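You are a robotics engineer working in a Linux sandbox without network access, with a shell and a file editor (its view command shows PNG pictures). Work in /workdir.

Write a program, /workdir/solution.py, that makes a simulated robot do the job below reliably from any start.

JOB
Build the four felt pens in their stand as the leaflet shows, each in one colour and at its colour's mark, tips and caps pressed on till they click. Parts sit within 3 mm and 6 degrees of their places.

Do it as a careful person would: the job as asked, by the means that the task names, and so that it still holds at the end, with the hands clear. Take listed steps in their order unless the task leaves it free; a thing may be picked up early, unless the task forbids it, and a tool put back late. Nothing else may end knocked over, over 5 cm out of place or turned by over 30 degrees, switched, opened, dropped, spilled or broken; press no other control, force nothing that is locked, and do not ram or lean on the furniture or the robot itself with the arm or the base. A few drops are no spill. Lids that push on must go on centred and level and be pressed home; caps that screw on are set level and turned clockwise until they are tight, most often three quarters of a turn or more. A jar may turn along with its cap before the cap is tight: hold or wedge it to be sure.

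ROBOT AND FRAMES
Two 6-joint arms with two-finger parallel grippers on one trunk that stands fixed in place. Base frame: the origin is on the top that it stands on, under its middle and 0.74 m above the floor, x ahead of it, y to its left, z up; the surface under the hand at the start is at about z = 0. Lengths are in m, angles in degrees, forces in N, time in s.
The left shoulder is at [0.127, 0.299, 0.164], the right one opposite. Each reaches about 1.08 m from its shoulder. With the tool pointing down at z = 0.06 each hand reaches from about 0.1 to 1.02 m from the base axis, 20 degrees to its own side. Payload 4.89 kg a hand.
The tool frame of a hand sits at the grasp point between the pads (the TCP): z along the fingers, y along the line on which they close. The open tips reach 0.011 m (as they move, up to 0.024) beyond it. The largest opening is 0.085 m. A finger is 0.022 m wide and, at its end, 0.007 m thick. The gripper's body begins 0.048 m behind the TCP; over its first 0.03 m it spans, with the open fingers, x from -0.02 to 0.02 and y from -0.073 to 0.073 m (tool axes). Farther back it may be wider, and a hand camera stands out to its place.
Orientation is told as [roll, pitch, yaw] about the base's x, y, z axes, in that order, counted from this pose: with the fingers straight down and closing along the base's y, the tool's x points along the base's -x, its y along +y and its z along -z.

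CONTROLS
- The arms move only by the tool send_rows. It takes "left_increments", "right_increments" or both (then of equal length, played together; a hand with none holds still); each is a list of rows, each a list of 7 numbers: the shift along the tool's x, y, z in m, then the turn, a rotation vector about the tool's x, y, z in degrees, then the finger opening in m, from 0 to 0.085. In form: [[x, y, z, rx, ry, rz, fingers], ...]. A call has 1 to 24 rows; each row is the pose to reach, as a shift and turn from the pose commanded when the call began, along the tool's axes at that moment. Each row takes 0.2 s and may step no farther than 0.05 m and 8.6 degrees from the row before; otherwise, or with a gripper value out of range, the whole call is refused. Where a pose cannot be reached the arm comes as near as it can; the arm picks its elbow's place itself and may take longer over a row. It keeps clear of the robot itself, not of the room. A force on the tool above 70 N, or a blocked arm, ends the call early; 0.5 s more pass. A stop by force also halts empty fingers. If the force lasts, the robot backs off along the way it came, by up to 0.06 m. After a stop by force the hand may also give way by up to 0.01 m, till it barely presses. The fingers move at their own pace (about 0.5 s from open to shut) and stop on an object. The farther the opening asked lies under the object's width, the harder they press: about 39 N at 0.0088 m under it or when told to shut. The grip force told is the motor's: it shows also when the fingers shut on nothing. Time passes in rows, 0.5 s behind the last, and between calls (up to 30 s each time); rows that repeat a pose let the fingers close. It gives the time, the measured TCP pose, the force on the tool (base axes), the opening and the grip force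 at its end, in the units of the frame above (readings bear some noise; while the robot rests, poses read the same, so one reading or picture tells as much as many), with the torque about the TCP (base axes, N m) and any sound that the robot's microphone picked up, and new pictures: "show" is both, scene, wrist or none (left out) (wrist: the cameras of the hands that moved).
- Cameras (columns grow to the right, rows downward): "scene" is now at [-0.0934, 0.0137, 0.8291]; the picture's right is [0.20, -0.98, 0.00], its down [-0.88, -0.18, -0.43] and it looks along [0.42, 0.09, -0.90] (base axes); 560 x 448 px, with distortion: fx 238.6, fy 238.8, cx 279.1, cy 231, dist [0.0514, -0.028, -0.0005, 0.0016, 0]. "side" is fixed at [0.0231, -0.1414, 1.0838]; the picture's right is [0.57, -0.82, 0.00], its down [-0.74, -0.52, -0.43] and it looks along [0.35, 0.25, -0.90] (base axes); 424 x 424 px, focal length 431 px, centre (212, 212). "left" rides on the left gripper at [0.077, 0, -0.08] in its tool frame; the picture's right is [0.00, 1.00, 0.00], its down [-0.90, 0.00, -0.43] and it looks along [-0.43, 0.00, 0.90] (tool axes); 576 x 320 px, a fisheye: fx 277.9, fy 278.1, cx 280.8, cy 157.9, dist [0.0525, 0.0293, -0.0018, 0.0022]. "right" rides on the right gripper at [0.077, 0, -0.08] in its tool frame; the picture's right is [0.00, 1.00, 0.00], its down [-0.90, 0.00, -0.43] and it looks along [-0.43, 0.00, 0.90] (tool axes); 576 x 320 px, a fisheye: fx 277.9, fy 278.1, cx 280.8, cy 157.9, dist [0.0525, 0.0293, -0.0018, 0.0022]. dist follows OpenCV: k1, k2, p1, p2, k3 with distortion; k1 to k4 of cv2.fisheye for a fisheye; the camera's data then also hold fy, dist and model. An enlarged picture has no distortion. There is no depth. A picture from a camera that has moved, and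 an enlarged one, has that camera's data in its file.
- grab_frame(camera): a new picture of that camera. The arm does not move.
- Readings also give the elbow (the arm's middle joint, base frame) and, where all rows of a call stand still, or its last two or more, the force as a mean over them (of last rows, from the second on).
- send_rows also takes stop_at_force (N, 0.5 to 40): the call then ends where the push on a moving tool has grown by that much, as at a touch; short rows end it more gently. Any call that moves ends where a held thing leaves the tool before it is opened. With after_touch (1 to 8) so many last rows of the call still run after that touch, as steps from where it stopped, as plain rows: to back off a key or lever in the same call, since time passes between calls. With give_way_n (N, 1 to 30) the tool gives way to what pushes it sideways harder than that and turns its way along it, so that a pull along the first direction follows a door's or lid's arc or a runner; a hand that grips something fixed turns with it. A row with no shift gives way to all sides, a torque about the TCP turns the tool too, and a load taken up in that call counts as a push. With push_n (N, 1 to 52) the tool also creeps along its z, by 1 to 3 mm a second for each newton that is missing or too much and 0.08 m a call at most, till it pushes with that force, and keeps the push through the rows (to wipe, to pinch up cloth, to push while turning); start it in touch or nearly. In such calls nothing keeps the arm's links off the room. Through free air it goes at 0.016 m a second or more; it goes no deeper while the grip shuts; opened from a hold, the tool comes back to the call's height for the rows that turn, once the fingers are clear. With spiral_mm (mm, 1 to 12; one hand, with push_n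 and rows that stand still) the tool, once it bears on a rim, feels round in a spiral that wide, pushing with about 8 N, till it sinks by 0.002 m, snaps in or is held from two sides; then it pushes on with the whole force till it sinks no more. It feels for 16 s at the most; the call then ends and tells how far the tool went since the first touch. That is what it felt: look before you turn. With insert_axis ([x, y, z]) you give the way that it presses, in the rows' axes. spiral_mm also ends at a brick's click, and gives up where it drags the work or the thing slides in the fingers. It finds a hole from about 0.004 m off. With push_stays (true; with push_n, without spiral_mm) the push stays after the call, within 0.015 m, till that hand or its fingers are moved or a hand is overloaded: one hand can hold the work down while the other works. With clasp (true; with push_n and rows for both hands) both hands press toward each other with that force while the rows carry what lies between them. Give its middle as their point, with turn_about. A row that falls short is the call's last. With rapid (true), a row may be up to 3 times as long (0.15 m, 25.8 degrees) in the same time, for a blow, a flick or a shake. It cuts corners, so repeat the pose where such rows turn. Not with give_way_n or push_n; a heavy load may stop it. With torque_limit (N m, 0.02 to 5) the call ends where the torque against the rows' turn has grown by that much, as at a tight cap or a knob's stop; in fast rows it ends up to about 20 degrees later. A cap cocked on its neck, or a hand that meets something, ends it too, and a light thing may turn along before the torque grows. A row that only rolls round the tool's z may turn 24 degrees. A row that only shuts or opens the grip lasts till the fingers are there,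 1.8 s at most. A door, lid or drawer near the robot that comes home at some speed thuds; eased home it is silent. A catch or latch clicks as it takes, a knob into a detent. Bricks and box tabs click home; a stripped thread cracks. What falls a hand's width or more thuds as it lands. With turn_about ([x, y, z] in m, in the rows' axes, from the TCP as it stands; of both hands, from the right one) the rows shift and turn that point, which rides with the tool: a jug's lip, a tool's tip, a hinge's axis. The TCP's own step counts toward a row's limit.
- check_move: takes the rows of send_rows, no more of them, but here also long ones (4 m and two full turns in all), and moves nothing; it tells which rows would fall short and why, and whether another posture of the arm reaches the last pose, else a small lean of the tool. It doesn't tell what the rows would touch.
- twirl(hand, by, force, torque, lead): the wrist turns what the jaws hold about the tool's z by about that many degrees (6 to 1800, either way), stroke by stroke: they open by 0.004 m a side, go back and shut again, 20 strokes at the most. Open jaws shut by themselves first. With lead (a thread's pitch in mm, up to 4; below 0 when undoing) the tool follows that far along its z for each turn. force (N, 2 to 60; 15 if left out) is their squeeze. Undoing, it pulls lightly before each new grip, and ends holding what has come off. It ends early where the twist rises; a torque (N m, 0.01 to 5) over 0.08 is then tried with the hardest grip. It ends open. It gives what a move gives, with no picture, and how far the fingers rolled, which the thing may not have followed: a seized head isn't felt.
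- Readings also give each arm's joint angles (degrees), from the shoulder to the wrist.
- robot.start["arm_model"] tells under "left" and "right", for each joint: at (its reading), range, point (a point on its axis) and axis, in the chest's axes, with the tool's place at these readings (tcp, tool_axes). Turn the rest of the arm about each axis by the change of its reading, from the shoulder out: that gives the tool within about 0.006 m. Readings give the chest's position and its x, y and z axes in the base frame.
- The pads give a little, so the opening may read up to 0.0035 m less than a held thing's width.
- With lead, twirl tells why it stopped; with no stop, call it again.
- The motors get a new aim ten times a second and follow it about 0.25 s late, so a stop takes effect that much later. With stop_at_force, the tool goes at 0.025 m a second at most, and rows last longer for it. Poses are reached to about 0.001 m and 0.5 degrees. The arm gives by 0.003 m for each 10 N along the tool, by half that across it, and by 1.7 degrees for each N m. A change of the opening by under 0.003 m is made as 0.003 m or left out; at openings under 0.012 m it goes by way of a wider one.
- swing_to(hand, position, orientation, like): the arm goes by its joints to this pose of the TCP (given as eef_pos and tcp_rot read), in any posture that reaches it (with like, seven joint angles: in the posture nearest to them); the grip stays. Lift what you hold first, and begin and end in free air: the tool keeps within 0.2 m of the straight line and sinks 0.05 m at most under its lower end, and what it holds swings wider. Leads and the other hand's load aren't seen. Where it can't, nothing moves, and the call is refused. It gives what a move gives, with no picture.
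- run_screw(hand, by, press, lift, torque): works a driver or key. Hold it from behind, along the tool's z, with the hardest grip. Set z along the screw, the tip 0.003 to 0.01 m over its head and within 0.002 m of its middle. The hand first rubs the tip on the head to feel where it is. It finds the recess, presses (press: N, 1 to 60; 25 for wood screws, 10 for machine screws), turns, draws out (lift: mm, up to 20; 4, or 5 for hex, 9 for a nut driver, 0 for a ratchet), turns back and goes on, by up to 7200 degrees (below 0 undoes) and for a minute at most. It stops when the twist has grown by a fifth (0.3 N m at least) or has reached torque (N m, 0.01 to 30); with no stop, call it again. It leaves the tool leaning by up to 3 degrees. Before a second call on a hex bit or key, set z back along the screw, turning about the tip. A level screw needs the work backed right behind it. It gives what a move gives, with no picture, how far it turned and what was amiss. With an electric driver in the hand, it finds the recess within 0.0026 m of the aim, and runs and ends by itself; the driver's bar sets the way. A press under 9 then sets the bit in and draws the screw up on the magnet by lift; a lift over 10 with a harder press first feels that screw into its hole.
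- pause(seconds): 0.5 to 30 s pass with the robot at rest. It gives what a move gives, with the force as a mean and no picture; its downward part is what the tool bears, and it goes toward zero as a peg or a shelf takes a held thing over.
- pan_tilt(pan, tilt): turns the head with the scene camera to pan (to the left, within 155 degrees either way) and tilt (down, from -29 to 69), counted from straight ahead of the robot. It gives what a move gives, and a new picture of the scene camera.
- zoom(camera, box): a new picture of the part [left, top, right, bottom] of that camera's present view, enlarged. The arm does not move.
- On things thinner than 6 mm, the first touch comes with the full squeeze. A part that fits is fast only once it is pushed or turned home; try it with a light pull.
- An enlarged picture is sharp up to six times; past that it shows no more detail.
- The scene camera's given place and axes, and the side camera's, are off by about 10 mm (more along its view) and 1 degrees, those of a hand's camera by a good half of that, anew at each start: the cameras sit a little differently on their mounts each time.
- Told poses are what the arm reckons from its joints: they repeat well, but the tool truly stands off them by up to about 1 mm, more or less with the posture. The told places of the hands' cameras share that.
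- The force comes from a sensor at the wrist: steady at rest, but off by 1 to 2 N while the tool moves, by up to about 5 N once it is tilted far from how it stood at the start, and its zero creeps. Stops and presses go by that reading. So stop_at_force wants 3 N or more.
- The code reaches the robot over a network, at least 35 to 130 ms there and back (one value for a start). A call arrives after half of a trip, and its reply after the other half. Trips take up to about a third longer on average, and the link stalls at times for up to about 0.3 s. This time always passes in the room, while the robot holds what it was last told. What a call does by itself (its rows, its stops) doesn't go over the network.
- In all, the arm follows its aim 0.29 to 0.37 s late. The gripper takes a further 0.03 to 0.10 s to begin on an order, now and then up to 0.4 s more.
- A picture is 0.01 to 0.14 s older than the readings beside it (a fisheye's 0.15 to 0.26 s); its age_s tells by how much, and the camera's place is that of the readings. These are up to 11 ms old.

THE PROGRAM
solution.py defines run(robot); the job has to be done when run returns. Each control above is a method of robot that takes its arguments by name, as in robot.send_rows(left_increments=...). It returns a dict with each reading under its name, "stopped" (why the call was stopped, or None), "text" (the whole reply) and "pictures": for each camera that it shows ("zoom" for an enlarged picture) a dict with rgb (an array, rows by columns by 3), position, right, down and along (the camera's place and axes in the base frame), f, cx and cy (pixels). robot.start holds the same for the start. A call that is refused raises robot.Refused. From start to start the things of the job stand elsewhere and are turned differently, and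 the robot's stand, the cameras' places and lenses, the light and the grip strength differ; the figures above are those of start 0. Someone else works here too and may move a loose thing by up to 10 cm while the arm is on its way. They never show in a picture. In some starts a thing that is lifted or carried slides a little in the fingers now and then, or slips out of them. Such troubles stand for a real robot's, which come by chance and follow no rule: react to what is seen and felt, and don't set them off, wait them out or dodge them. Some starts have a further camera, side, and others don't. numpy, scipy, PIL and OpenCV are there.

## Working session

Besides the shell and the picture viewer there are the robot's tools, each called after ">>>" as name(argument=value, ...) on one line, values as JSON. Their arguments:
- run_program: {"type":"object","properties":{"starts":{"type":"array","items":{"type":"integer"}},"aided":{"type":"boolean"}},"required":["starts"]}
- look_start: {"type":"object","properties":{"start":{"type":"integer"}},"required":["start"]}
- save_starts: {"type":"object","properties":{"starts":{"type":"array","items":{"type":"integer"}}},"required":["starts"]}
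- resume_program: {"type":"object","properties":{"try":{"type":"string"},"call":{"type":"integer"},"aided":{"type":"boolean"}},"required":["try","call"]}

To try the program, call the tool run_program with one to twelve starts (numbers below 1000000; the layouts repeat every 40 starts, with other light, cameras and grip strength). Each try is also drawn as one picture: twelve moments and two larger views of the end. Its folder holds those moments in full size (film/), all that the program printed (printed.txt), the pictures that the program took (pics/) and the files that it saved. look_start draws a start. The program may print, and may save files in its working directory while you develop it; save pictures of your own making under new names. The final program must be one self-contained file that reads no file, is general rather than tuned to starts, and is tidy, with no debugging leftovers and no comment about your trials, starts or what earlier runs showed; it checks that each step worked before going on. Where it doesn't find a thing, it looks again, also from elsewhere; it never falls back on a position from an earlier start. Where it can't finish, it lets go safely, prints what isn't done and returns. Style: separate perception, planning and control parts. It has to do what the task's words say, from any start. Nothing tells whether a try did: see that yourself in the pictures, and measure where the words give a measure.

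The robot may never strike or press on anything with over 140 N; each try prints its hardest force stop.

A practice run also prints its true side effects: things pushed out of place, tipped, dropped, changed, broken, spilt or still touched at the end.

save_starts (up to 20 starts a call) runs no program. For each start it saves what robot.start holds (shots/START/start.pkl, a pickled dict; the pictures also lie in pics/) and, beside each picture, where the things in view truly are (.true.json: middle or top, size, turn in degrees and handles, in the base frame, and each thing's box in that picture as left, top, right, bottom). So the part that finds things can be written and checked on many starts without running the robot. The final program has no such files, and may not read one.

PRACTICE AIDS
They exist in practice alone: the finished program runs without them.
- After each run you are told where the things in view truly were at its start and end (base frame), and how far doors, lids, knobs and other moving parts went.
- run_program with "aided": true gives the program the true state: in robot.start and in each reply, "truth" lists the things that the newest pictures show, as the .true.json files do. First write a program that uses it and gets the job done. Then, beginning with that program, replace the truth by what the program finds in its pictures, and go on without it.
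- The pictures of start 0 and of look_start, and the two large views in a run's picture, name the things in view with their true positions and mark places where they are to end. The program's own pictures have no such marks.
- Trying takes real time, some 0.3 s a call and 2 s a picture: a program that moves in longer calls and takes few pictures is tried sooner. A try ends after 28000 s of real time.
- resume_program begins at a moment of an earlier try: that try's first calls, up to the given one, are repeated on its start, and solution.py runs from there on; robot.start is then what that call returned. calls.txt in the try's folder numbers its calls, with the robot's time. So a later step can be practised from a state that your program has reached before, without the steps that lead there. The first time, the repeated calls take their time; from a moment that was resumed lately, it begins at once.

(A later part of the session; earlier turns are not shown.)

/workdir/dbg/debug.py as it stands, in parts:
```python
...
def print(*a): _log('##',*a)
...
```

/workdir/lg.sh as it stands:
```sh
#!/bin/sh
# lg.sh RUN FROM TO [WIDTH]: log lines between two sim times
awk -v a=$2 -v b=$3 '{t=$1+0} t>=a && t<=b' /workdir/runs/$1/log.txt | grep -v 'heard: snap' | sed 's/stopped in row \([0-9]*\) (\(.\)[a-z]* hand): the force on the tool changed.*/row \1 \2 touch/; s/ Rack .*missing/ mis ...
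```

```bash
cd /workdir && cat > exp/st.py <<'E'
import sys,glob,re,numpy as np
for f in sorted(g for a in sys.argv[1:] for g in glob.glob(f'runs/{a}*/log.txt')):
    o=[];pick=''
    for l in open(f):
        if 'pick True' in l: pick=' '.join(l.split()[6:8])+l.split(' w ')[1][:6]
        if '  confirm' in l: tilt=l.split('tilt')[1].split()[0]
        if '  held' in l:
            t=float(l.split()[4]);a,b=[np.array(x.split(),float) for x in re.findall(r'\[(.*?)\]',l)]
            if t<.6 or np.abs(a).max()>2.6 or np.abs(b).max()>4: o.append(f'{l.split()[0]} {pick} {t} {a}{b};')
        if 'insert False' in l: o.append(l.split()[0]+' '+l.split('insert')[1].strip())
        if 'pick True' in l and tilt in('11','23','41'): o.append('lean:'+pick)
    if o: print(f[5:-8],*o)
E
python exp/st.py 019 021 022 | cut -c1-420; for x in "10 924" "12 1274" "17 1145"; do set -- $x; ./lg.sh 022_start$1 $2 $(($2+130)) 130 | grep "inspect"|head -1; done; ./lg.sh 022_start15 835 860 150
```

```text
019_start0 196s False red barrel off [0.7 0.0 26.0] F [-0.4 0.0 0.8] 203s False red barrel off [0.8 -0.2 27.8] F [-0.8 -0.3 0.7] 331s False black barrel off [0.1 0.3 26.0] F [-0.5 0.2 0.4] 339s False black barrel off [0.6 -0.1 27.7] F [-0.4 0.5 1.1]
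019_start10 280s False blue barrel off [0.0 0.3 25.9] F [-0.2 1.0 0.2] 287s False blue barrel off [0.4 -0.0 27.9] F [0.3 0.2 0.9] 458s False black barrel off [0.3 0.0 25.7] F [-0.1 0.6 0.1] 466s False black barrel off [-0.2 0.3 26.0] F [-0.4 1.9 1.0]
019_start12 277s False blue barrel off [0.3 0.6 27.0] F [-0.6 0.1 0.3] 284s False blue barrel off [-0.0 -1.0 28.7] F [0.2 0.5 0.2] 334s False black barrel off [0.1 -0.2 26.3] F [0.1 0.8 0.0] 341s False black barrel off [0.3 -0.1 26.6] F [-1.9 0.2 0.7]
019_start2 207s False red barrel off [-0.1 0.1 26.2] F [-0.6 0.2 -0.1] 214s False red barrel off [-0.9 -0.1 26.1] F [0.2 0.3 -0.8] 300s False blue barrel off [-0.1 0.2 27.0] F [0.3 -0.1 -0.6] 307s False blue barrel off [0.5 -0.2 28.4] F [0.1 0.6 -0.1] lean:green cap[18.9] lean:blue cap[21.3]
019_start5 248s False green barrel off [-0.7 -0.4 25.1] F [-0.5 -0.2 -0.8] 255s False green barrel off [0.1 0.2 27.2] F [-0.8 -0.1 0.9] 306s False blue barrel off [-0.4 0.4 25.5] F [-0.8 -0.6 0.0] 314s False blue barrel off [0.1 0.1 27.7] F [-1.1 0.3 0.4] 366s False black barrel off [-0.8 0.1 25.7] F [-3.5 0.0 0.9] 374s False black barrel off [-0.4 0.1 26.9] F [-1.9 0.1 1.2] lean:red tip[13.6]
019_start7 271s False blue barrel off [-0.0 0.1 26.1] F [0.6 0.1 -0.2] 278s False blue barrel off [-0.4 0.0 28.0] F [0.3 0.3 0.3] 324s False black barrel off [-0.2 -0.0 26.2] F [0.5 -0.2 -0.2] 331s False black barrel off [0.7 -0.1 28.4] F [0.7 0.0 0.4] 334s black barrel[16.3] 0.77 [ 2.  -0.2 -3.2][0.7 5.6 0. ]; 338s False black barrel off [-0.1 -0.7 31.0] F [0.6 0.1 0.7] 344s False black barrel off [-0.2 -0.3 31.2] F
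021_start0 326s False black barrel off [-0.3 -0.5 25.1] F [-0.5 -0.2 0.5] 334s False black barrel off [0.3 0.0 27.3] F [-0.5 0.4 1.0]
021_start1 282s False blue barrel off [0.7 0.1 25.9] F [-1.7 0.4 0.6] 289s False blue barrel off [-0.2 -0.4 27.1] F [-0.2 0.0 -0.3]
021_start10 208s False red barrel off [-0.2 -0.7 26.0] F [0.8 0.5 0.5] 216s False red barrel off [0.3 -0.1 27.4] F [0.8 0.1 0.7] 348s False black barrel off [0.2 0.1 25.5] F [-0.4 -0.2 0.7] 356s False black barrel off [-0.2 0.3 27.1] F [-0.2 -0.6 1.2] 2468s black cap[18.5] 0.9 [ 3.  -0.1 -0.2][ 0.3  1.7 -0.3];
021_start11 246s green barrel[16.8] 0.81 [ 3.1 -1.  -1.2][-0.1  0.1  0. ]; 251s False green barrel off [-0.4 -0.0 24.9] F [0.1 1.2 -0.5] 259s False green barrel off [0.3 0.1 25.9] F [-1.8 -0.3 1.3] 350s False black barrel off [0.2 -0.1 25.3] F [0.3 0.0 0.4] 358s False black barrel off [0.6 -0.1 26.6] F [-0.2 -0.3 0.0] 1306s green cap[21.3] 0.93 [ 1.2 -2.7 -0.3][ 0.2  0.4 -0.2]; 1496s blue cap[18.5] 0.79 [ 2.8  0.8 -1
021_start12 250s False green barrel off [0.2 0.0 20.5] F [0.3 0.1 0.0] 258s False green barrel off [0.2 -0.1 28.8] F [-0.6 0.2 -0.2] 306s False blue barrel off [-0.4 -0.2 26.5] F [-0.1 0.2 -0.5] 313s False blue barrel off [-0.2 -0.2 28.3] F [0.2 -0.1 0.2]
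021_start16 205s False red barrel off [0.0 0.2 25.6] F [-0.2 0.4 -0.3] 213s False red barrel off [-0.1 -1.2 27.0] F [0.2 0.4 0.3]
021_start3 254s False green barrel off [0.1 -0.6 25.2] F [0.8 0.2 -0.4] 261s False green barrel off [0.6 0.3 26.8] F [0.3 0.3 -0.2]
021_start4 209s False red barrel off [-0.2 0.4 20.6] F [-0.3 -0.5 1.0] 217s False red barrel off [0.2 -0.0 28.6] F [-0.4 -0.2 0.9] 266s False green barrel off [-0.0 -0.0 27.3] F [-2.0 0.2 1.5] 274s False green barrel off [0.4 -0.1 28.5] F [-0.4 -0.2 0.5] 326s False blue barrel off [-0.1 0.4 20.3] F [0.0 -0.4 0.6] 333s False blue barrel off [0.4 -0.5 29.4] F [-0.4 -0.2 0.8]
021_start5 213s False red barrel off [0.3 -0.2 26.1] F [-0.9 0.2 -0.4] 221s False red barrel off [0.3 0.0 27.9] F [-0.5 0.5 0.4] 359s False black barrel off [0.5 0.1 26.7] F [-1.3 -0.4 -0.2] 367s False black barrel off [0.5 0.0 27.8] F [-0.9 0.1 0.2] lean:red tip[13.6]
021_start7 202s False red barrel off [0.0 -0.1 26.2] F [0.4 -0.1 -0.4] 209s False red barrel off [-0.2 -0.1 28.0] F [0.4 -0.6 0.6] 256s False green barrel off [-0.2 0.1 26.6] F [0.2 -0.2 0.6] 264s False green barrel off [-0.1 -0.5 27.8] F [0.6 0.0 0.6] 414s blue barrel[16.3] 0.72 [-0.6  0.5 -3.9][-0.1 -0.6  0. ]; 419s False blue barrel off [-0.2 0.9 27.5] F [0.2 0.5 -0.4] 426s False blue barrel off [-0.2 -0.4 29.0] F
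022_start10 217s False red barrel off [0.0 -0.1 26.1] F [0.3 0.8 0.0] 224s False red barrel off [-0.4 -0.0 27.5] F [-0.3 0.3 0.4] 327s False blue barrel off [0.4 -0.0 26.0] F [-0.9 0.0 1.6] 334s False blue barrel off [0.1 0.4 27.7] F [-0.1 0.7 0.9] 386s False black barrel off [0.5 0.3 26.2] F [-0.7 0.7 1.9] 393s False black barrel off [0.2 -0.2 27.0] F [0.0 0.1 0.6] lean:green tip[13.7]
022_start12 264s False green barrel off [-0.4 -0.4 20.1] F [-0.1 0.3 -0.3] 272s False green barrel off [0.1 -0.4 28.8] F [-0.7 0.3 0.1] 325s False blue barrel off [-0.4 0.1 27.4] F [-0.2 0.6 -0.8] 332s False blue barrel off [-0.2 0.3 28.4] F [-0.3 2.6 0.6] lean:green tip[13.7]
022_start13 256s False green barrel off [0.1 0.1 26.1] F [-0.9 -0.7 1.1] 263s False green barrel off [0.3 0.1 27.3] F [-0.2 -0.2 1.0] 318s False blue barrel off [0.1 -0.2 26.9] F [-0.2 -0.3 0.8] 325s False blue barrel off [-0.4 0.1 27.1] F [0.1 0.7 1.0]
022_start14 228s False red barrel off [-0.3 0.2 25.3] F [-0.3 -0.8 0.4] 235s False red barrel off [-0.2 -0.3 26.4] F [-2.2 1.0 1.4] 381s False black barrel off [0.1 -0.5 25.4] F [-0.1 -1.1 -0.3] 388s False black barrel off [0.3 0.3 27.0] F [0.4 -0.5 -0.5] 1666s black cap[21.2] 0.91 [-3.  -2.1 -3.5][ 0.  -4.5 -0. ];
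022_start15 216s False red barrel off [0.5 -0.2 25.4] F [-0.4 0.5 -0.2] 223s False red barrel off [0.6 -0.0 27.3] F [0.2 0.5 0.7]
022_start16 303s False blue barrel off [-0.5 -0.1 25.9] F [0.0 -0.2 0.1] 311s False blue barrel off [0.1 0.1 28.0] F [0.2 -0.4 0.6] 363s False black barrel off [0.1 -0.1 25.9] F [-0.5 -0.4 -0.6] 370s False black barrel off [-0.1 -0.4 27.6] F [0.0 -0.8 0.7] lean:blue cap[18.4] 1579s black cap[18.4] 0.91 [ 8.3 -0.9 -8.3][-0. 15.  0.]; 1586s False black cap off [-0.4 0.7 15.6] F [-1.5 0.3 2.2]
022_start17 222s False red barrel off [0.1 0.5 25.5] F [-0.2 0.3 0.3] 229s False red barrel off [-0.5 0.2 25.9] F [-0.1 0.2 0.4] 1414s blue cap[18.1] 0.81 [ 2.9  0.2 -1.8][ 0.   2.1 -0. ];
022_start18 lean:blue cap[21.1]
022_start6 218s False red barrel off [0.5 0.3 25.2] F [0.1 0.6 -0.3] 225s False red barrel off [-0.4 0.4 25.9] F [-0.6 0.8 0.4] 280s False green barrel off [0.2 0.1 25.8] F [0.3 -0.2 -0.2] 288s False green barrel off [0.3 -0.5 26.7] F [-1.7 -0.3 0.9] 344s False blue barrel off [-0.2 0.2 26.3] F [0.7 -0.4 -0.5] 352s False blue barrel off [0.1 0.4 27.7] F [0.5 0.7 0.1] 403s False black barrel off [0.4 0.3 25.5] F [0.6 
022_start7 221s False red barrel off [0.2 0.4 26.7] F [-2.2 -0.1 0.3] 228s False red barrel off [-0.2 0.4 28.8] F [0.4 -0.3 0.7] 279s False green barrel off [0.2 0.1 27.8] F [0.3 0.0 0.0] 287s False green barrel off [-0.2 -0.2 28.6] F [0.3 -0.2 0.5] 296s False green barrel off [0.2 0.6 20.3] F [0.1 0.5 0.3] 303s False green barrel off [-0.3 0.1 28.2] F [0.6 -0.4 0.3] 310s False green barrel off [0.2 -0.0 27.0] F [0.3
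022_start9 222s False red barrel off [0.1 -0.4 26.0] F [-1.7 0.1 0.6] 230s False red barrel off [0.4 0.4 27.4] F [-1.4 -0.4 0.8] 332s False blue barrel off [0.1 -0.2 26.5] F [-1.6 0.0 0.2] 340s False blue barrel off [-0.1 -0.3 28.1] F [-0.8 -0.8 0.7] 393s False black barrel off [-0.1 0.2 26.0] F [-1.2 -0.2 -0.4] 401s False black barrel off [-0.8 -0.1 27.3] F [-1.4 -0.5 1.0]
1024s c592 z82 inspect blue tip [236.5 -156.8 5.9] yaw -56 pitch 1.4 moved [-0.3 0.0 -0.6]
1329s c819 z95 inspect blue cap [232.0 -10.5 26.3] yaw -124 pitch 89.1 moved [0.0 0.0 0.0]
1231s c759 z94 inspect green cap [474.0 -197.6 10.1] yaw -93 pitch 1.2 moved [0.6 -1.6 -0.1]
838s c475 z60   held 0.82 foot [0.4 -0.4 1.0] tilt [-0.2 0.4 0.2]
838s c475 z60   seat [187.2 13.8 82.7] stand 0.93 [-0.4 -0.3 -0.2] pen 0.96 [-0.1 0.2 0.2]
854s c489 z60   press 1 zero 1.9 11.6/2 10.6/2 9.2/4 8.1/5 7.3/6 6.1/9 5.6/11 4.8/13 3.0/13 1.6/13 2.0/3 2.0/3 1.8/2
854s c489 z60 insert True green tip off [-0.1 -1.2 0.8] F [-0.4 0.9 2.5]
858s c491 z60 DONE green tip 1
858s c491 z60 inspect blue tip [283.7 -221.0 25.3] yaw -10 pitch 89.4 moved [0.0 0.0 0.0]
858s c491 z60 pick False right blue tip w [23.0] None
858s c491 z60 pick False left blue tip w [0.0] None
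858s c491 z60 pick False right blue tip w [23.0] None
858s c491 z60 pick False left blue tip w [0.0] None
858s c491 z60 ## Looking again, since there is no room to take the blue tip.
858s c491 z60   last fits {'Stand': 0.93, 'Board': 0.84, 'Part': 0.96} green tip [282.3 -454.8 7.5] yaw 1 pitch -0.2 0.97
```

```bash
cd /workdir && wc -l src/* && cat src/40_planning.py
```

```text
   164 src/10_geometry.py
   320 src/20_kit.py
   124 src/25_robot.py
   554 src/30_perception.py
   434 src/40_planning.py
   157 src/50_control.py
   507 src/60_job.py
  2260 total
# ======================================================================================
# Planning
# ======================================================================================

ROW_SHIFT, ROW_TURN = 0.045, 8 * DEG  # the most that one row of a move may do
CARRYING_SHIFT = 0.025  # the same with a part in the fingers
HOVER = 22 * MM  # the gap at which a hand stops to look before it goes down
CRUISE_HEIGHT = 0.142  # a hand and its load travel above this, clear of a finished pen
FINGER_GAP = 1.2 * MM  # the least room between a finger and what it passes
YAWS = np.arange(0, 360, 15) * DEG
# Angles in degrees between the fingers and a part that they hold, each with its cost.
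FITTING_SLANTS = {0: 0, 20: 0.3, -20: 0.5, 45: 0.6, 55: 1, -45: 1.2, 35: 1.3, 65: 1.6, -60: 1.8}
LAYING_SLANTS = {sign * (90 + off): abs(off) / 40 for sign in (-1, 1) for off in range(-40, 41, 20)}


class World:
    """What is known of the things on the table."""

    def __init__(self):
        self.stand = self.rack = self.board = self.leaflet = None
        self.holes = {}  # colour: number of its hole in the stand
        self.loose = {}  # (shape, colour): the part, where it was last seen
        self.built = {colour: [] for colour in COLOURS}  # colour: the shapes fitted so far

    @property
    def blocks(self):
        return [block for block in (self.stand, self.rack, self.board) if block]

    def seated(self, shape, colour):
        return self.stand.seated(shape, colour, self.holes[colour])

    def place(self, key):
        """Notes that a part, told by its shape and colour, is now in its pen."""
        self.loose.pop(key, None)
        self.built[key[1]].append(key[0])

    def neighbours(self, part):
        """The loose parts close to a part, nearest first, but for its like in their holders."""
        near = [each for each in self.loose.values() if norm(each.middle - part.middle) < 0.07
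                and each.key != part.key and not (each.upright and each.shape is part.shape)]
        return sorted(near, key=lambda each: norm(each.middle - part.middle))

    def pens(self, but=None):
        """The pens in the stand as solids, as far as they are built."""
        return [solid for colour, shapes in self.built.items() if colour != but
                for shape in shapes if shape is not CORE
                for solid in self.seated(shape, colour).solids]

    def solids(self, but=None):
        """All that is in the way, except one pen (by colour) or one part (by shape and colour)."""
        things = [*self.blocks, self.leaflet] + [p for key, p in self.loose.items() if key != but]
        return FIXTURES + self.pens(but) + [s for thing in things if thing for s in thing.solids]


class Space:
    """The free space of one arm among some solids."""

    def __init__(self, base, solids):
        self.base, self.solids = base, solids
        self.centres = np.array([solid.centre for solid in solids])
        self.extents = np.array([solid.extent for solid in solids])

    def room(self, points, radii, enough=0.02):
        """The least gap between balls about these points and the solids, up to `enough`."""
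        middle = points.mean(0)
        spread = (norm(points - middle) + radii).max()
        near = np.flatnonzero(norm(self.centres - middle) - self.extents - spread < enough)
        return min([enough] + [(self.solids[k].distance(points) - radii).min() for k in near
                               if self.solids[k].distance(middle) - spread < enough])

    def part_room(self, part, enough=0.02):
        return min(self.room(rod.spine(5 * MM), rod.radius, enough) for rod in part.solids)

    def clearance(self, frame, opening, leeway=0):
        """The least room around the arm and hand; far below zero if the pose cannot be taken."""
        posture = Posture.holding(self.base, frame)
        points, rooms = hand_skin(round(opening, 3))
        points = apply(frame, points)
        if posture.ease < -leeway or (points[:, 2] - rooms).min() < -MM:
            return -1.0
        arm = np.vstack([posture.wrist_points, posture.upper_rods[3].spine(0.04)])
        shoulder = posture.upper_rods[1].spine(0.03)
        return min(self.room(points[rooms == 0], 0), self.room(points[rooms > 0], rooms[rooms > 0]),
                   self.room(arm, 0.055), arm[:, 2].min() - 0.06, self.room(shoulder, 0.065))

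    def way_down(self, frame, opening, height):
        """The least room on the way straight down to a frame from this far above it."""
        least = np.inf
        for lift in (0, *np.arange(height, 0, -0.025)):
            least = min(least, self.clearance(shifted(frame, lift * UP), opening))
            if least < 0:
                break
        return least

    def strain(self, frame, room):
        """A cost for a pose that is tight for the hand or for the arm."""
        ease = Posture.holding(self.base, frame).ease
        return 2 * ramp(room, 4 * MM, 0) + 0.3 * ramp(room, 0.02, 0) + ramp(ease, 0.04, 0)

    def routes(self, start, goal, openings, load=None, gap=6 * MM):
        """Free ways up and across to above a goal, as rows; `openings` are those at both ends."""
        def is_free(frame, gap):
            return (self.clearance(frame, max(openings), 8 * MM - gap) > gap
                    and (not load or self.part_room(moved(load, frame)) > gap + 4 * MM))

        if self.clearance(goal, openings[1]) < min(gap, 0):
            return
        cruise = max(start[2, 3], goal[2, 3])
        if norm((goal - start)[:2, 3]) > 0.02:
            cruise = CRUISE_HEIGHT + max(overhang(each, load) for each in (start, goal))
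        tried = set()
        for height in cruise + np.array([0, 0.02, 0.05, 0.09, 0.14, -0.025, -0.05, -0.075]):
            lifts = tuple(max(height - frame[2, 3], 0) for frame in (start, goal))
            first, last = shifted(start, lifts[0] * UP), shifted(goal, lifts[1] * UP)
            if (lifts not in tried and is_free(first, gap) and is_free(last, gap + 2 * MM)
                    and self.way_down(goal, openings[1], lifts[1]) > min(gap, 0)):
                for path in sweeps(self.base, first, last):
                    rows = eased(path, CARRYING_SHIFT)
                    if all(is_free(frame, gap) for frame in rows):
                        yield straight(start, first) + (rows if load else eased(path, ROW_SHIFT))
                        break
            tried.add(lifts)


def lowest_fingertip(frame):
    return apply(frame, fingertip(0) * UP)[2] - PAD_HALF_WIDTH * abs(frame[2, 0])


def overhang(frame, load):
    """How far the fingers, or what they hold, reach below the TCP."""
    ends = apply(frame, [load.at(0), load.top])[:, 2] if load else []
    return frame[2, 3] - min([lowest_fingertip(frame), *ends])


def eased(frame_at, row_shift):
    """Rows along a path, given as a function from 0 to 1, that start and end gently."""
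    count = 1
    while True:
        shares = np.linspace(0, 1, count + 1)
        frames = [frame_at(share) for share in shares - 0.07 * np.sin(2 * np.pi * shares)]
        excess = max(max(norm(b[:3, 3] - a[:3, 3]) / row_shift,
                         norm(turn_vector(b[:3, :3] @ a[:3, :3].T)) / ROW_TURN)
                     for a, b in zip(frames, frames[1:]))
        if excess <= 1 and count > 1:
            return frames[1:]
        count = max(int(count * excess), count) + 1


def straight(start, goal, row_shift=ROW_SHIFT):
    """Rows along the straight line from one tool frame to another."""
    shift, spin = goal[:3, 3] - start[:3, 3], turn_vector(goal[:3, :3] @ start[:3, :3].T)
    return eased(lambda share: pose(turn(share * spin) @ start[:3, :3],
                                    start[:3, 3] + share * shift), row_shift)


def sweeps(base, start, goal):
    """Paths along which the joints turn smoothly: the direct one, then ever wider detours.

    On a detour the arm is drawn in or raised midway, or the hand is first set upright.
    """
    def curve(second, third):
        return lambda t: Posture(base, (1 - t) ** 2 * ((1 - t) * first + 3 * t * second)
                                 + t ** 2 * (3 * (1 - t) * third + t * last)).frame

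    first, last = ends = np.array([Posture.holding(base, each).values for each in (start, goal)])
    for tuck, arch in ((0, 0), (0.09, 0), (0.2, 0), (-0.07, 0.07), (0, 0.16)):
        yield curve(*np.linspace(first, last, 4)[1:3] + [0, -tuck, arch, 0, 0, 0])
    for reach in (0.45, 0.3):
        yield curve(*ends * [1, 0, 1, 0, 0, 1] + [0, reach, 0, 0, 0, 0])


def rest_posture(base, load=None):
    """Where an arm waits: beside the work, or, the right one when empty, turned away from it."""
    azimuth, reach = (np.sign(base[1]) * 28, 0.36) if load or base[1] > 0 else (-160, 0.48)
    return Posture(base, np.array([azimuth * DEG, reach, 0.3, 0, 0, 0]))


def viewpoints(base, present, target, offset):
    """Tool frames that aim the hand's camera at a target from about this offset, best first."""
    aim = swing(-UP, -unit(offset))
    axes = [aim @ turn(yaw * UP) @ turn([0, CAMERA_GAZE, 0]) @ FINGERS_DOWN for yaw in YAWS[::2]]
    roll = Posture.holding(base, present).roll
    for eye in (target + stretch * offset for stretch in (1, 1.2, 1.5)):
        postures = [Posture.holding(base, pose(each, eye - each @ CAMERA_PLACE)) for each in axes]
        postures.sort(key=lambda each: abs(each.roll - roll) + 2 * ramp(each.ease, 0.04, 0))
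        for posture in postures:
            if posture.ease > 0 and not any(rod.hides(eye, around(target, 0.025)).any()
                                            for rod in posture.upper_rods):
                yield posture.frame


def sight_lines(part, solids):
    """Offsets from which none of the solids hides a lying part, best first."""
    back = np.array([part.at(0), part.middle, part.top]) + part.shape.radius * UP
    for lean, side in itertools.product((20, 32, 8), (55, -125, 125, -55, 90, -90, 0, 180)):
        aside = np.tan(lean * DEG) * heading(bearing(part.axis) + side * DEG)
        offset = 0.22 * unit(UP + aside)
        if not any(solid.hides(part.middle + offset, back).any() for solid in solids):
            yield offset


def camera_pose(eye, yaw, lean):
    """The tool frame with its camera at `eye`, leaning and turned from looking straight down."""
    axes = turn(yaw * UP) @ turn([0, CAMERA_GAZE - lean, 0]) @ FINGERS_DOWN
    return pose(axes, eye - axes @ CAMERA_PLACE)


def survey_poses(base, repeat):
    """Spots that cover an arm's half of the table, each with a tool frame high above it.

    Repeated searches cover more of the table, each time from somewhere else.
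    """
    spots = [(0.32, y) for y in (0.48, 0.32, 0.16, 0)]
    if repeat:
        spots += [(0.12, y) for y in (0, 0.17, 0.34, 0.58)] + [(0.32, 0.64)]
        spots += [(0.54, y) for y in (0.6, 0.42, 0.24)]
    for x, y in np.array(spots) * [1, np.sign(base[1])]:
        eye = [np.clip(x, 0.3, 0.45), y, 0.39] + bool(repeat) * 0.04 * heading(2.4 * repeat)
        yield np.array([x, y, 0]), camera_pose(eye, 0, np.arctan2(x - eye[0], eye[2]))


def calibration_poses(stand):
    """Tool frames that show the stand from many sides and in several parts of the picture."""
    sights = ((0, 0, 0.33, 0.11), (0, 0, 0.33, -0.11), (0, -22, 0.3, 0), (0, 30, 0.27, 0),
              (70, 5, 0.3, 0.08), (-70, 5, 0.3, -0.08))
    for spin, scale in ((0, 1), (-35, 0.85), (35, 0.85)):
        for yaw, lean, distance, aside in sights[::-1] if spin else sights:
            yaw, lean = (yaw + spin) * DEG, lean * DEG
            offset = turn(yaw * UP) @ turn([0, -lean, 0]) @ [0, aside, distance]
            yield camera_pose(stand.middle + scale * offset, yaw, lean)


@dataclass(frozen=True, eq=False)
class Grasp:
    """A way to take a part: the tool's frame, and the part as it then sits in that frame."""

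    frame: np.ndarray
    held: Part
    width: float
    opening: float
    cost: float

    @property
    def lift(self):
        """How far over the grasp the fingers are clear of the part and it of its holder."""
        part = moved(self.held, self.frame)
        highest = max(part.top[2], part.at(0)[2]) + part.shape.radius * norm(part.axis[:2])
        return HOVER + highest - lowest_fingertip(self.frame)


def side_hold(slant, depth):
    """A part's frame in the tool, with its foot where it meets the pads, and the pads' length on it.

    The part's axis slants from the tool's -z; the pads' corner reaches `depth` beyond it.
    """
    sign = 1 if slant >= 0 else -1
    axis = np.array([-np.sin(slant), 0, -np.cos(slant)])
    belly = sign * np.array([-np.cos(slant), 0, np.sin(slant)])
    corner = np.array([np.copysign(PAD_HALF_WIDTH, belly[0]), 0, fingertip(0)])
    line = corner - depth * belly + np.arange(-30, 30, 0.25)[:, None] * MM * axis
    chord = line[(np.abs(line[:, 0]) <= PAD_HALF_WIDTH) & (line[:, 2] <= fingertip(0))]
    across = np.array([0.0, 1.0, 0.0])
    return pose(np.c_[np.cross(across, axis), across, axis], chord[0]), norm(chord[-1] - chord[0])


def side_grasps(part, to_fit, lean=0.0):
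    """Grasps across a part's waist: those that can fit it, or those that can lay it down.

    The hand may lean sideways, about the axis of a lying part.
    """
    shape, axis = part.shape, part.axis
    if part.upright:
        axis, depth, closings = np.sign(axis[2]) * UP, PAD_HALF_WIDTH, heading(YAWS)
    else:
        depth = min(shape.radius - 1.3 * MM, 7 * MM) - (shape.radius + 0.01) * abs(lean)
        closings = [sign * turn(lean * axis) @ unit(np.cross(UP, axis)) for sign in (-1, 1)]
    for slant, cost in (FITTING_SLANTS if to_fit else LAYING_SLANTS).items():
        hold, chord = side_hold(slant * DEG, depth)
        best = shape.grip[0] if to_fit else shape.waist.mean() - chord / 2
        for entry in best + np.array([0] if part.upright else range(-24, 25, 3)) * MM:
            contact = min(entry + chord, shape.waist[1]) - max(entry, shape.waist[0])
            if contact < 5 * MM or (to_fit and entry < shape.grip[1]):
                continue
            held = replace(part, frame=shifted(hold, -entry * hold[:3, 2]))
            for closing in closings:
                frame = pose(np.c_[np.cross(closing, axis), closing, axis],
                             part.at(entry) - entry * axis) @ inverse(held.frame)
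                if -frame[2, 2] > np.cos(57 * DEG):
                    yield Grasp(frame, held, 2 * shape.radius, 2 * (shape.radius + shape.clip),
                                cost + 2 * abs(entry - best) / np.ptp(shape.waist) + 15 * abs(lean))


def end_grasps(part):
    """Grasps of a lying cap by its two ends."""
    if part.shape is CAP and abs(part.axis[2]) < 0.2:
        for sign, x in itertools.product((-1, 1), (0, -5 * MM, 5 * MM)):
            closing = sign * unit(part.axis * [1, 1, 0])
            axes = np.c_[np.cross(closing, -UP), closing, -UP]
            frame = pose(axes, part.middle - axes @ [x, 0, fingertip(CAP.length) - 6 * MM])
            yield Grasp(frame, moved(part, inverse(frame)), CAP.length, CAP.length + 2 * MM,
                        1.5 + 100 * abs(x))


def laying_grasps(part):
    """Grasps with which a part can at least be taken to another spot."""
    leans = [0] if part.upright else [0, -11 * DEG, 11 * DEG]
    return [grasp for lean in leans for grasp in side_grasps(part, False, lean)] + [*end_grasps(part)]


def free_grasps(space, grasps):
    """Those of the grasps that have room, each with its fingers opened to suit, best first."""
    waiting = []
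    for grasp in sorted(grasps, key=lambda each: each.cost):
        while waiting and waiting[0].cost < grasp.cost:
            yield waiting.pop(0)
        room = space.way_down(grasp.frame, grasp.opening, grasp.lift)
        if room > 2 * FINGER_GAP:
            waiting.append(replace(grasp, opening=grasp.opening + min(room, 12 * MM),
                                   cost=grasp.cost + space.strain(grasp.frame, room / 2)))
            waiting.sort(key=lambda each: each.cost)
    yield from waiting


def entry_depth(shape):
    """How far a part goes down from where it first meets its place till it is seated."""
    rim = {BARREL: Stand.hole_depth, CAP: TIPPED.length}.get(shape, BARREL.length)
    return rim - shape.seat


def release_opening(shape):
    return 2 * (shape.radius + shape.clip) + 10 * MM


def finger_stop(frame, shape, seat):
    """How far over its seat a part has to be let go, so that the fingers clear the barrel."""
    rim = seat.at(entry_depth(shape))[2]
    return max(rim + 2 * MM - lowest_fingertip(frame), 0) if shape is CORE else 0


def fittings(space, held, seat):
    """Tool frames in which a held part would sit in its seat, best first."""
    found = []
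    for yaw in YAWS:
        frame = pose(turn(yaw * UP), seat.at(0)) @ inverse(held.frame)
        stop = finger_stop(frame, held.shape, seat)
        room = space.way_down(shifted(frame, stop * UP), release_opening(held.shape),
                              entry_depth(held.shape) + HOVER - stop)
        if room > 3 * MM:
            posture = Posture.holding(space.base, frame)
            found.append((space.strain(frame, room) + 0.1 * abs(posture.roll), frame))
    return [frame for _, frame in sorted(found, key=lambda entry: entry[0])]


def direct_grasps(part, seat, space, seat_space):
    """Grasps with which a part can be taken where it is and put into its seat."""
    fits = {}
    for grasp in free_grasps(space, side_grasps(part, to_fit=True)):
        key = grasp.held.frame.round(4).tobytes()
        if key not in fits:
            fits[key] = bool(fittings(seat_space, grasp.held, seat))
        if fits[key]:
            yield grasp


def layings(space, held, present):
    """Tool frames that put a held part on a free spot of the table, handy for a direct grasp.

    A part that is held along the fingers is stood on its foot; any other is laid on its side.
    """
    down, height = -held.axis, held.shape.length / 2
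    if down[2] < np.cos(30 * DEG):
        down, height = unit(UP - held.axis[2] * held.axis), held.shape.radius
    level = swing(down, -UP)
    spots = [np.array([x, y, height])
             for x in np.arange(0.14, 0.47, 0.02) for y in np.arange(-0.5, 0.51, 0.02)]
    costs = [norm(spot - present[:3, 3]) + 0.3 * ramp(norm((spot - space.base)[:2]), 0.36, 0.25)
             - 12 * space.room(spot[None], held.shape.length / 2, 0.04) for spot in spots]
    roll = Posture.holding(space.base, present).roll
    for spot in (spots[k] for k in np.argsort(costs)[:200]):
        found = []
        for axes in (turn(yaw * UP) @ level for yaw in YAWS[::2]):
            frame = pose(axes, spot - axes @ held.middle)
            if (space.part_room(moved(held, frame)) > 0.015
                    and space.way_down(frame, laying_opening(held), 0.04) > 4 * MM):
                options = [g for g in side_grasps(moved(held, frame), to_fit=True) if g.cost < 0.7]
                follow = next(free_grasps(space, options), None)
                if (follow and follow.cost < 1.3
                        and space.way_down(follow.frame, follow.opening, 0.2) > 0):
                    twist = abs(Posture.holding(space.base, frame).roll - roll)
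                    found.append((follow.cost + space.strain(frame, 1) + 0.1 * twist, frame))
        yield from (frame for _, frame in sorted(found, key=lambda entry: entry[0])[:2])


def laying_opening(held):
    return release_opening(held.shape) if abs(held.axis[1]) < 0.5 else held.shape.length + 0.012


def rolls(space, part):
    """Strokes of the shut fingers over a lying part that roll it into the open, best first.

    Each is the tool frame at the first touch and the shift from there.
    """
    found = []
    along, waist = unit(part.axis * [1, 1, 0]), part.at(part.shape.waist.mean())
    before = space.room(waist[None], 0, 0.035)
    for sign, travel in itertools.product((-1, 1), np.array([15, 11, 8, 5, 3]) * MM):
        way = sign * np.cross(UP, along)
        rolled = replace(part, frame=shifted(part.frame, travel * way))
        gain = space.room(waist[None] + travel * way, 0, 0.035) - before
        if gain < MM or space.part_room(rolled) < min(space.part_room(part), 0) - MM:
            continue
        for yaw, slide in itertools.product(YAWS[::3], np.array([0, -4, 4]) * MM):
            half = PAD_HALF_WIDTH - 4 * MM * np.sin(yaw) ** 2
            touch = waist + slide * along + (half - travel - 2 * MM) * way + part.shape.radius * UP
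            frame = pose(turn((bearing(way) + yaw) * UP) @ FINGERS_DOWN, touch + fingertip(0) * UP)
            if travel < 1.4 * half and all(space.way_down(each, 0, HOVER) > FINGER_GAP
                                           for each in (frame, shifted(frame, 2 * travel * way))):
                found.append((0.1 * abs(slide) - gain - half, frame, 2 * travel * way))
    return [stroke for _, *stroke in sorted(found, key=lambda entry: entry[0])]


def upright_grips(space, tip_point, yaws, opening, twist=0.0):
    """Upright tool frames with the fingertips at a point and room to twist, best first."""
    found = []
    for yaw in yaws:
        frame = pose(turn(yaw * UP) @ FINGERS_DOWN, tip_point + fingertip(0) * UP)
        roll = Posture.holding(space.base, frame).roll
        room = min(space.way_down(turned(frame, turn(angle * UP), tip_point), opening, 0.04)
                   for angle in np.linspace(0, twist, int(abs(twist) / 0.5) + 2))
        if room > 3 * MM and abs(roll - twist) < 170 * DEG:
            found.append((space.strain(frame, room) + 0.1 * abs(roll - twist / 2), frame))
    return [frame for _, frame in sorted(found, key=lambda entry: entry[0])]
```

```bash
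cd /workdir && cat src/50_control.py
```

```text
# ======================================================================================
# Control
# ======================================================================================

ROWS_PER_CALL = 20
FEELING_HEIGHT = 0.1  # fingers that go down below this height do so slowly, minding the force
TOUCH_FORCE, BUMP_FORCE, PRESS_FORCE = 4, 9, 52
ARM_GIVE = 0.3 * MM  # for each newton


class Setback(Exception):
    """A step did not go as planned, so the job has to look again and try anew."""


class Arm:
    """One arm: its readings, the pose it was last told, and the part in its fingers."""

    def __init__(self, robot, side):
        self.robot, self.side, self.reading = robot, side, robot.start
        self.base = np.add(robot.start["arm_model"][side]["point"][0], robot.start["chest position"])
        picture = robot.start["pictures"].get(side) or robot.grab_frame(camera=side)["pictures"][side]
        self.camera = HandCamera(picture)
        self.mount = inverse(self.frame) @ camera_frame(picture)
        self.aim, self.opening = self.frame, WIDE_OPEN
        self.load = None  # in the tool's frame
        self.clicks = 0

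    @property
    def frame(self):
        turns = Rotation.from_euler("xyz", self.reading[self.side + "_tcp_rot"], degrees=True)
        return pose(turns.as_matrix() @ FINGERS_DOWN, self.reading[self.side + "_eef_pos"])

    @property
    def force(self):
        return np.array(self.reading[self.side + "_force"])

    @property
    def width(self):
        return self.reading[self.side + "_grip_width"]

    def call(self, control, **arguments):
        try:
            reply = getattr(self.robot, control)(**arguments)
        except self.robot.Refused as refusal:
            raise Setback(f"a call was refused ({refusal})") from refusal
        self.reading = {**self.reading, **reply}
        self.clicks += any(sound in reply["text"] for sound in ("snap", "click"))
        return reply

    def rows(self, frames):
        """The argument that tells these tool frames, counted from the pose told last."""
        rows, last = [], np.zeros(3)
        for frame in frames:
            change = inverse(self.aim) @ frame
            spin = turn_vector(change[:3, :3])
            last = min(spin, spin - 2 * np.pi * unit(spin), key=lambda each: norm(each - last))
            rows.append([float(value) for value in (*change[:3, 3], *last / DEG, self.opening)])
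        return {self.side + "_increments": rows}

    def can_follow(self, frames):
        picks = np.unique(np.linspace(0, len(frames) - 1, 24).round().astype(int))
        try:
            reply = self.robot.check_move(**self.rows([frames[k] for k in picks]))
        except self.robot.Refused:
            return False
        return "fall short" not in reply["text"]

    def follow(self, frames, **options):
        """Moves through tool frames; tells whether it came to the end."""
        for first in range(0, len(frames), ROWS_PER_CALL):
            batch = frames[first:first + ROWS_PER_CALL]
            reply = self.call("send_rows", **self.rows(batch), **options)
            if reply["stopped"] or "out of reach" in reply["text"]:
                self.settle()
                return False
            self.aim = batch[-1]
        return True

    def settle(self):
        """Lets the arm come to rest and counts further moves from where it then is."""
        self.call("pause", seconds=0.5)
        self.aim = self.frame

    def feel(self, goal, force=TOUCH_FORCE, pace=2.5 * MM):
        """Goes slowly in a straight line; tells whether it came there without a touch."""
        return self.follow(straight(self.aim, goal, pace), stop_at_force=force)

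    def sound_out(self, frame, force):
        """Goes down on what is expected at a frame; returns how much higher it is met."""
        if self.feel(shifted(frame, 3 * MM * UP), force, 6 * MM):
            self.feel(shifted(frame, -5 * MM * UP), force, 1.5 * MM)
        return self.frame[2, 3] - frame[2, 3]

    def rise(self, height):
        """Goes straight up, at first slowly."""
        clear = shifted(self.aim, min(height, 0.02) * UP)
        rows = straight(self.aim, clear, 8 * MM) + straight(clear, shifted(self.aim, height * UP))
        if not self.follow(rows):
            raise Setback("the hand was stopped on its way up")

    def set_fingers(self, opening):
        self.opening = opening
        self.follow([self.aim] * 2)

    def grip(self, width):
        """Shuts the fingers on a thing of about this width, meeting it gently."""
        for opening in (*np.arange(width - 2 * MM, self.opening - 3 * MM, 3.5 * MM)[2::-1], 0):
            self.set_fingers(opening)

    def travel(self, space, goals, opening=None):
        """Goes to the first of the goals that it can get to; returns its number, or None."""
        openings = self.width, self.width if opening is None else opening
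        for number, goal in enumerate(goals):
            for rows in space.routes(self.aim, goal, openings, self.load):
                if self.can_follow(rows + straight(rows[-1], goal)):
                    self.opening = self.opening if opening is None else opening
                    self.arrive(rows, goal)
                    return number
        return None

    def arrive(self, rows, goal):
        """Follows a route and goes down to its goal, near the table slowly."""
        slow = min(FEELING_HEIGHT - lowest_fingertip(goal), rows[-1][2, 3] - goal[2, 3])
        above = shifted(goal, slow * UP) if slow > MM else goal
        if not (self.follow(rows + straight(rows[-1], above))
                and (above is goal or self.feel(goal, BUMP_FORCE, 7 * MM))):
            raise Setback("the hand was stopped on its way")

    def look(self, points):
        """An enlarged picture of these points."""
        self.settle()
        box = self.camera.box_around(local(self.aim @ self.mount @ self.camera.correction, points))
        picture = self.call("zoom", camera=self.side, box=box)["pictures"]["zoom"]
        return View(picture, self.camera, finger_boxes(self.aim, self.width + MM))

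    def press(self, floor, unloaded):
        """Pushes down step by step till a click is heard, and takes the push off again.

        It gives up at the greatest force or when the TCP has come down to `floor`. `unloaded`
        is the upward force that is read while the hand touches nothing.
        """
        start, clicks = self.frame, self.clicks

        def step(height):
            drift = np.clip((self.frame - start)[:3, 3] * [1, 1, 0], -MM, MM)
            self.follow([shifted(self.aim, height * UP - 0.5 * drift)] * 2)
            return self.force[2] - unloaded

        for _ in range(30):
            push = step(-1.5 * MM)
            if self.clicks > clicks or push > PRESS_FORCE or self.frame[2, 3] < floor:
                break
        for _ in range(12):
            if push > 0.7:
                push = step(np.clip(push * ARM_GIVE, 0.5 * MM, 4 * MM))
```

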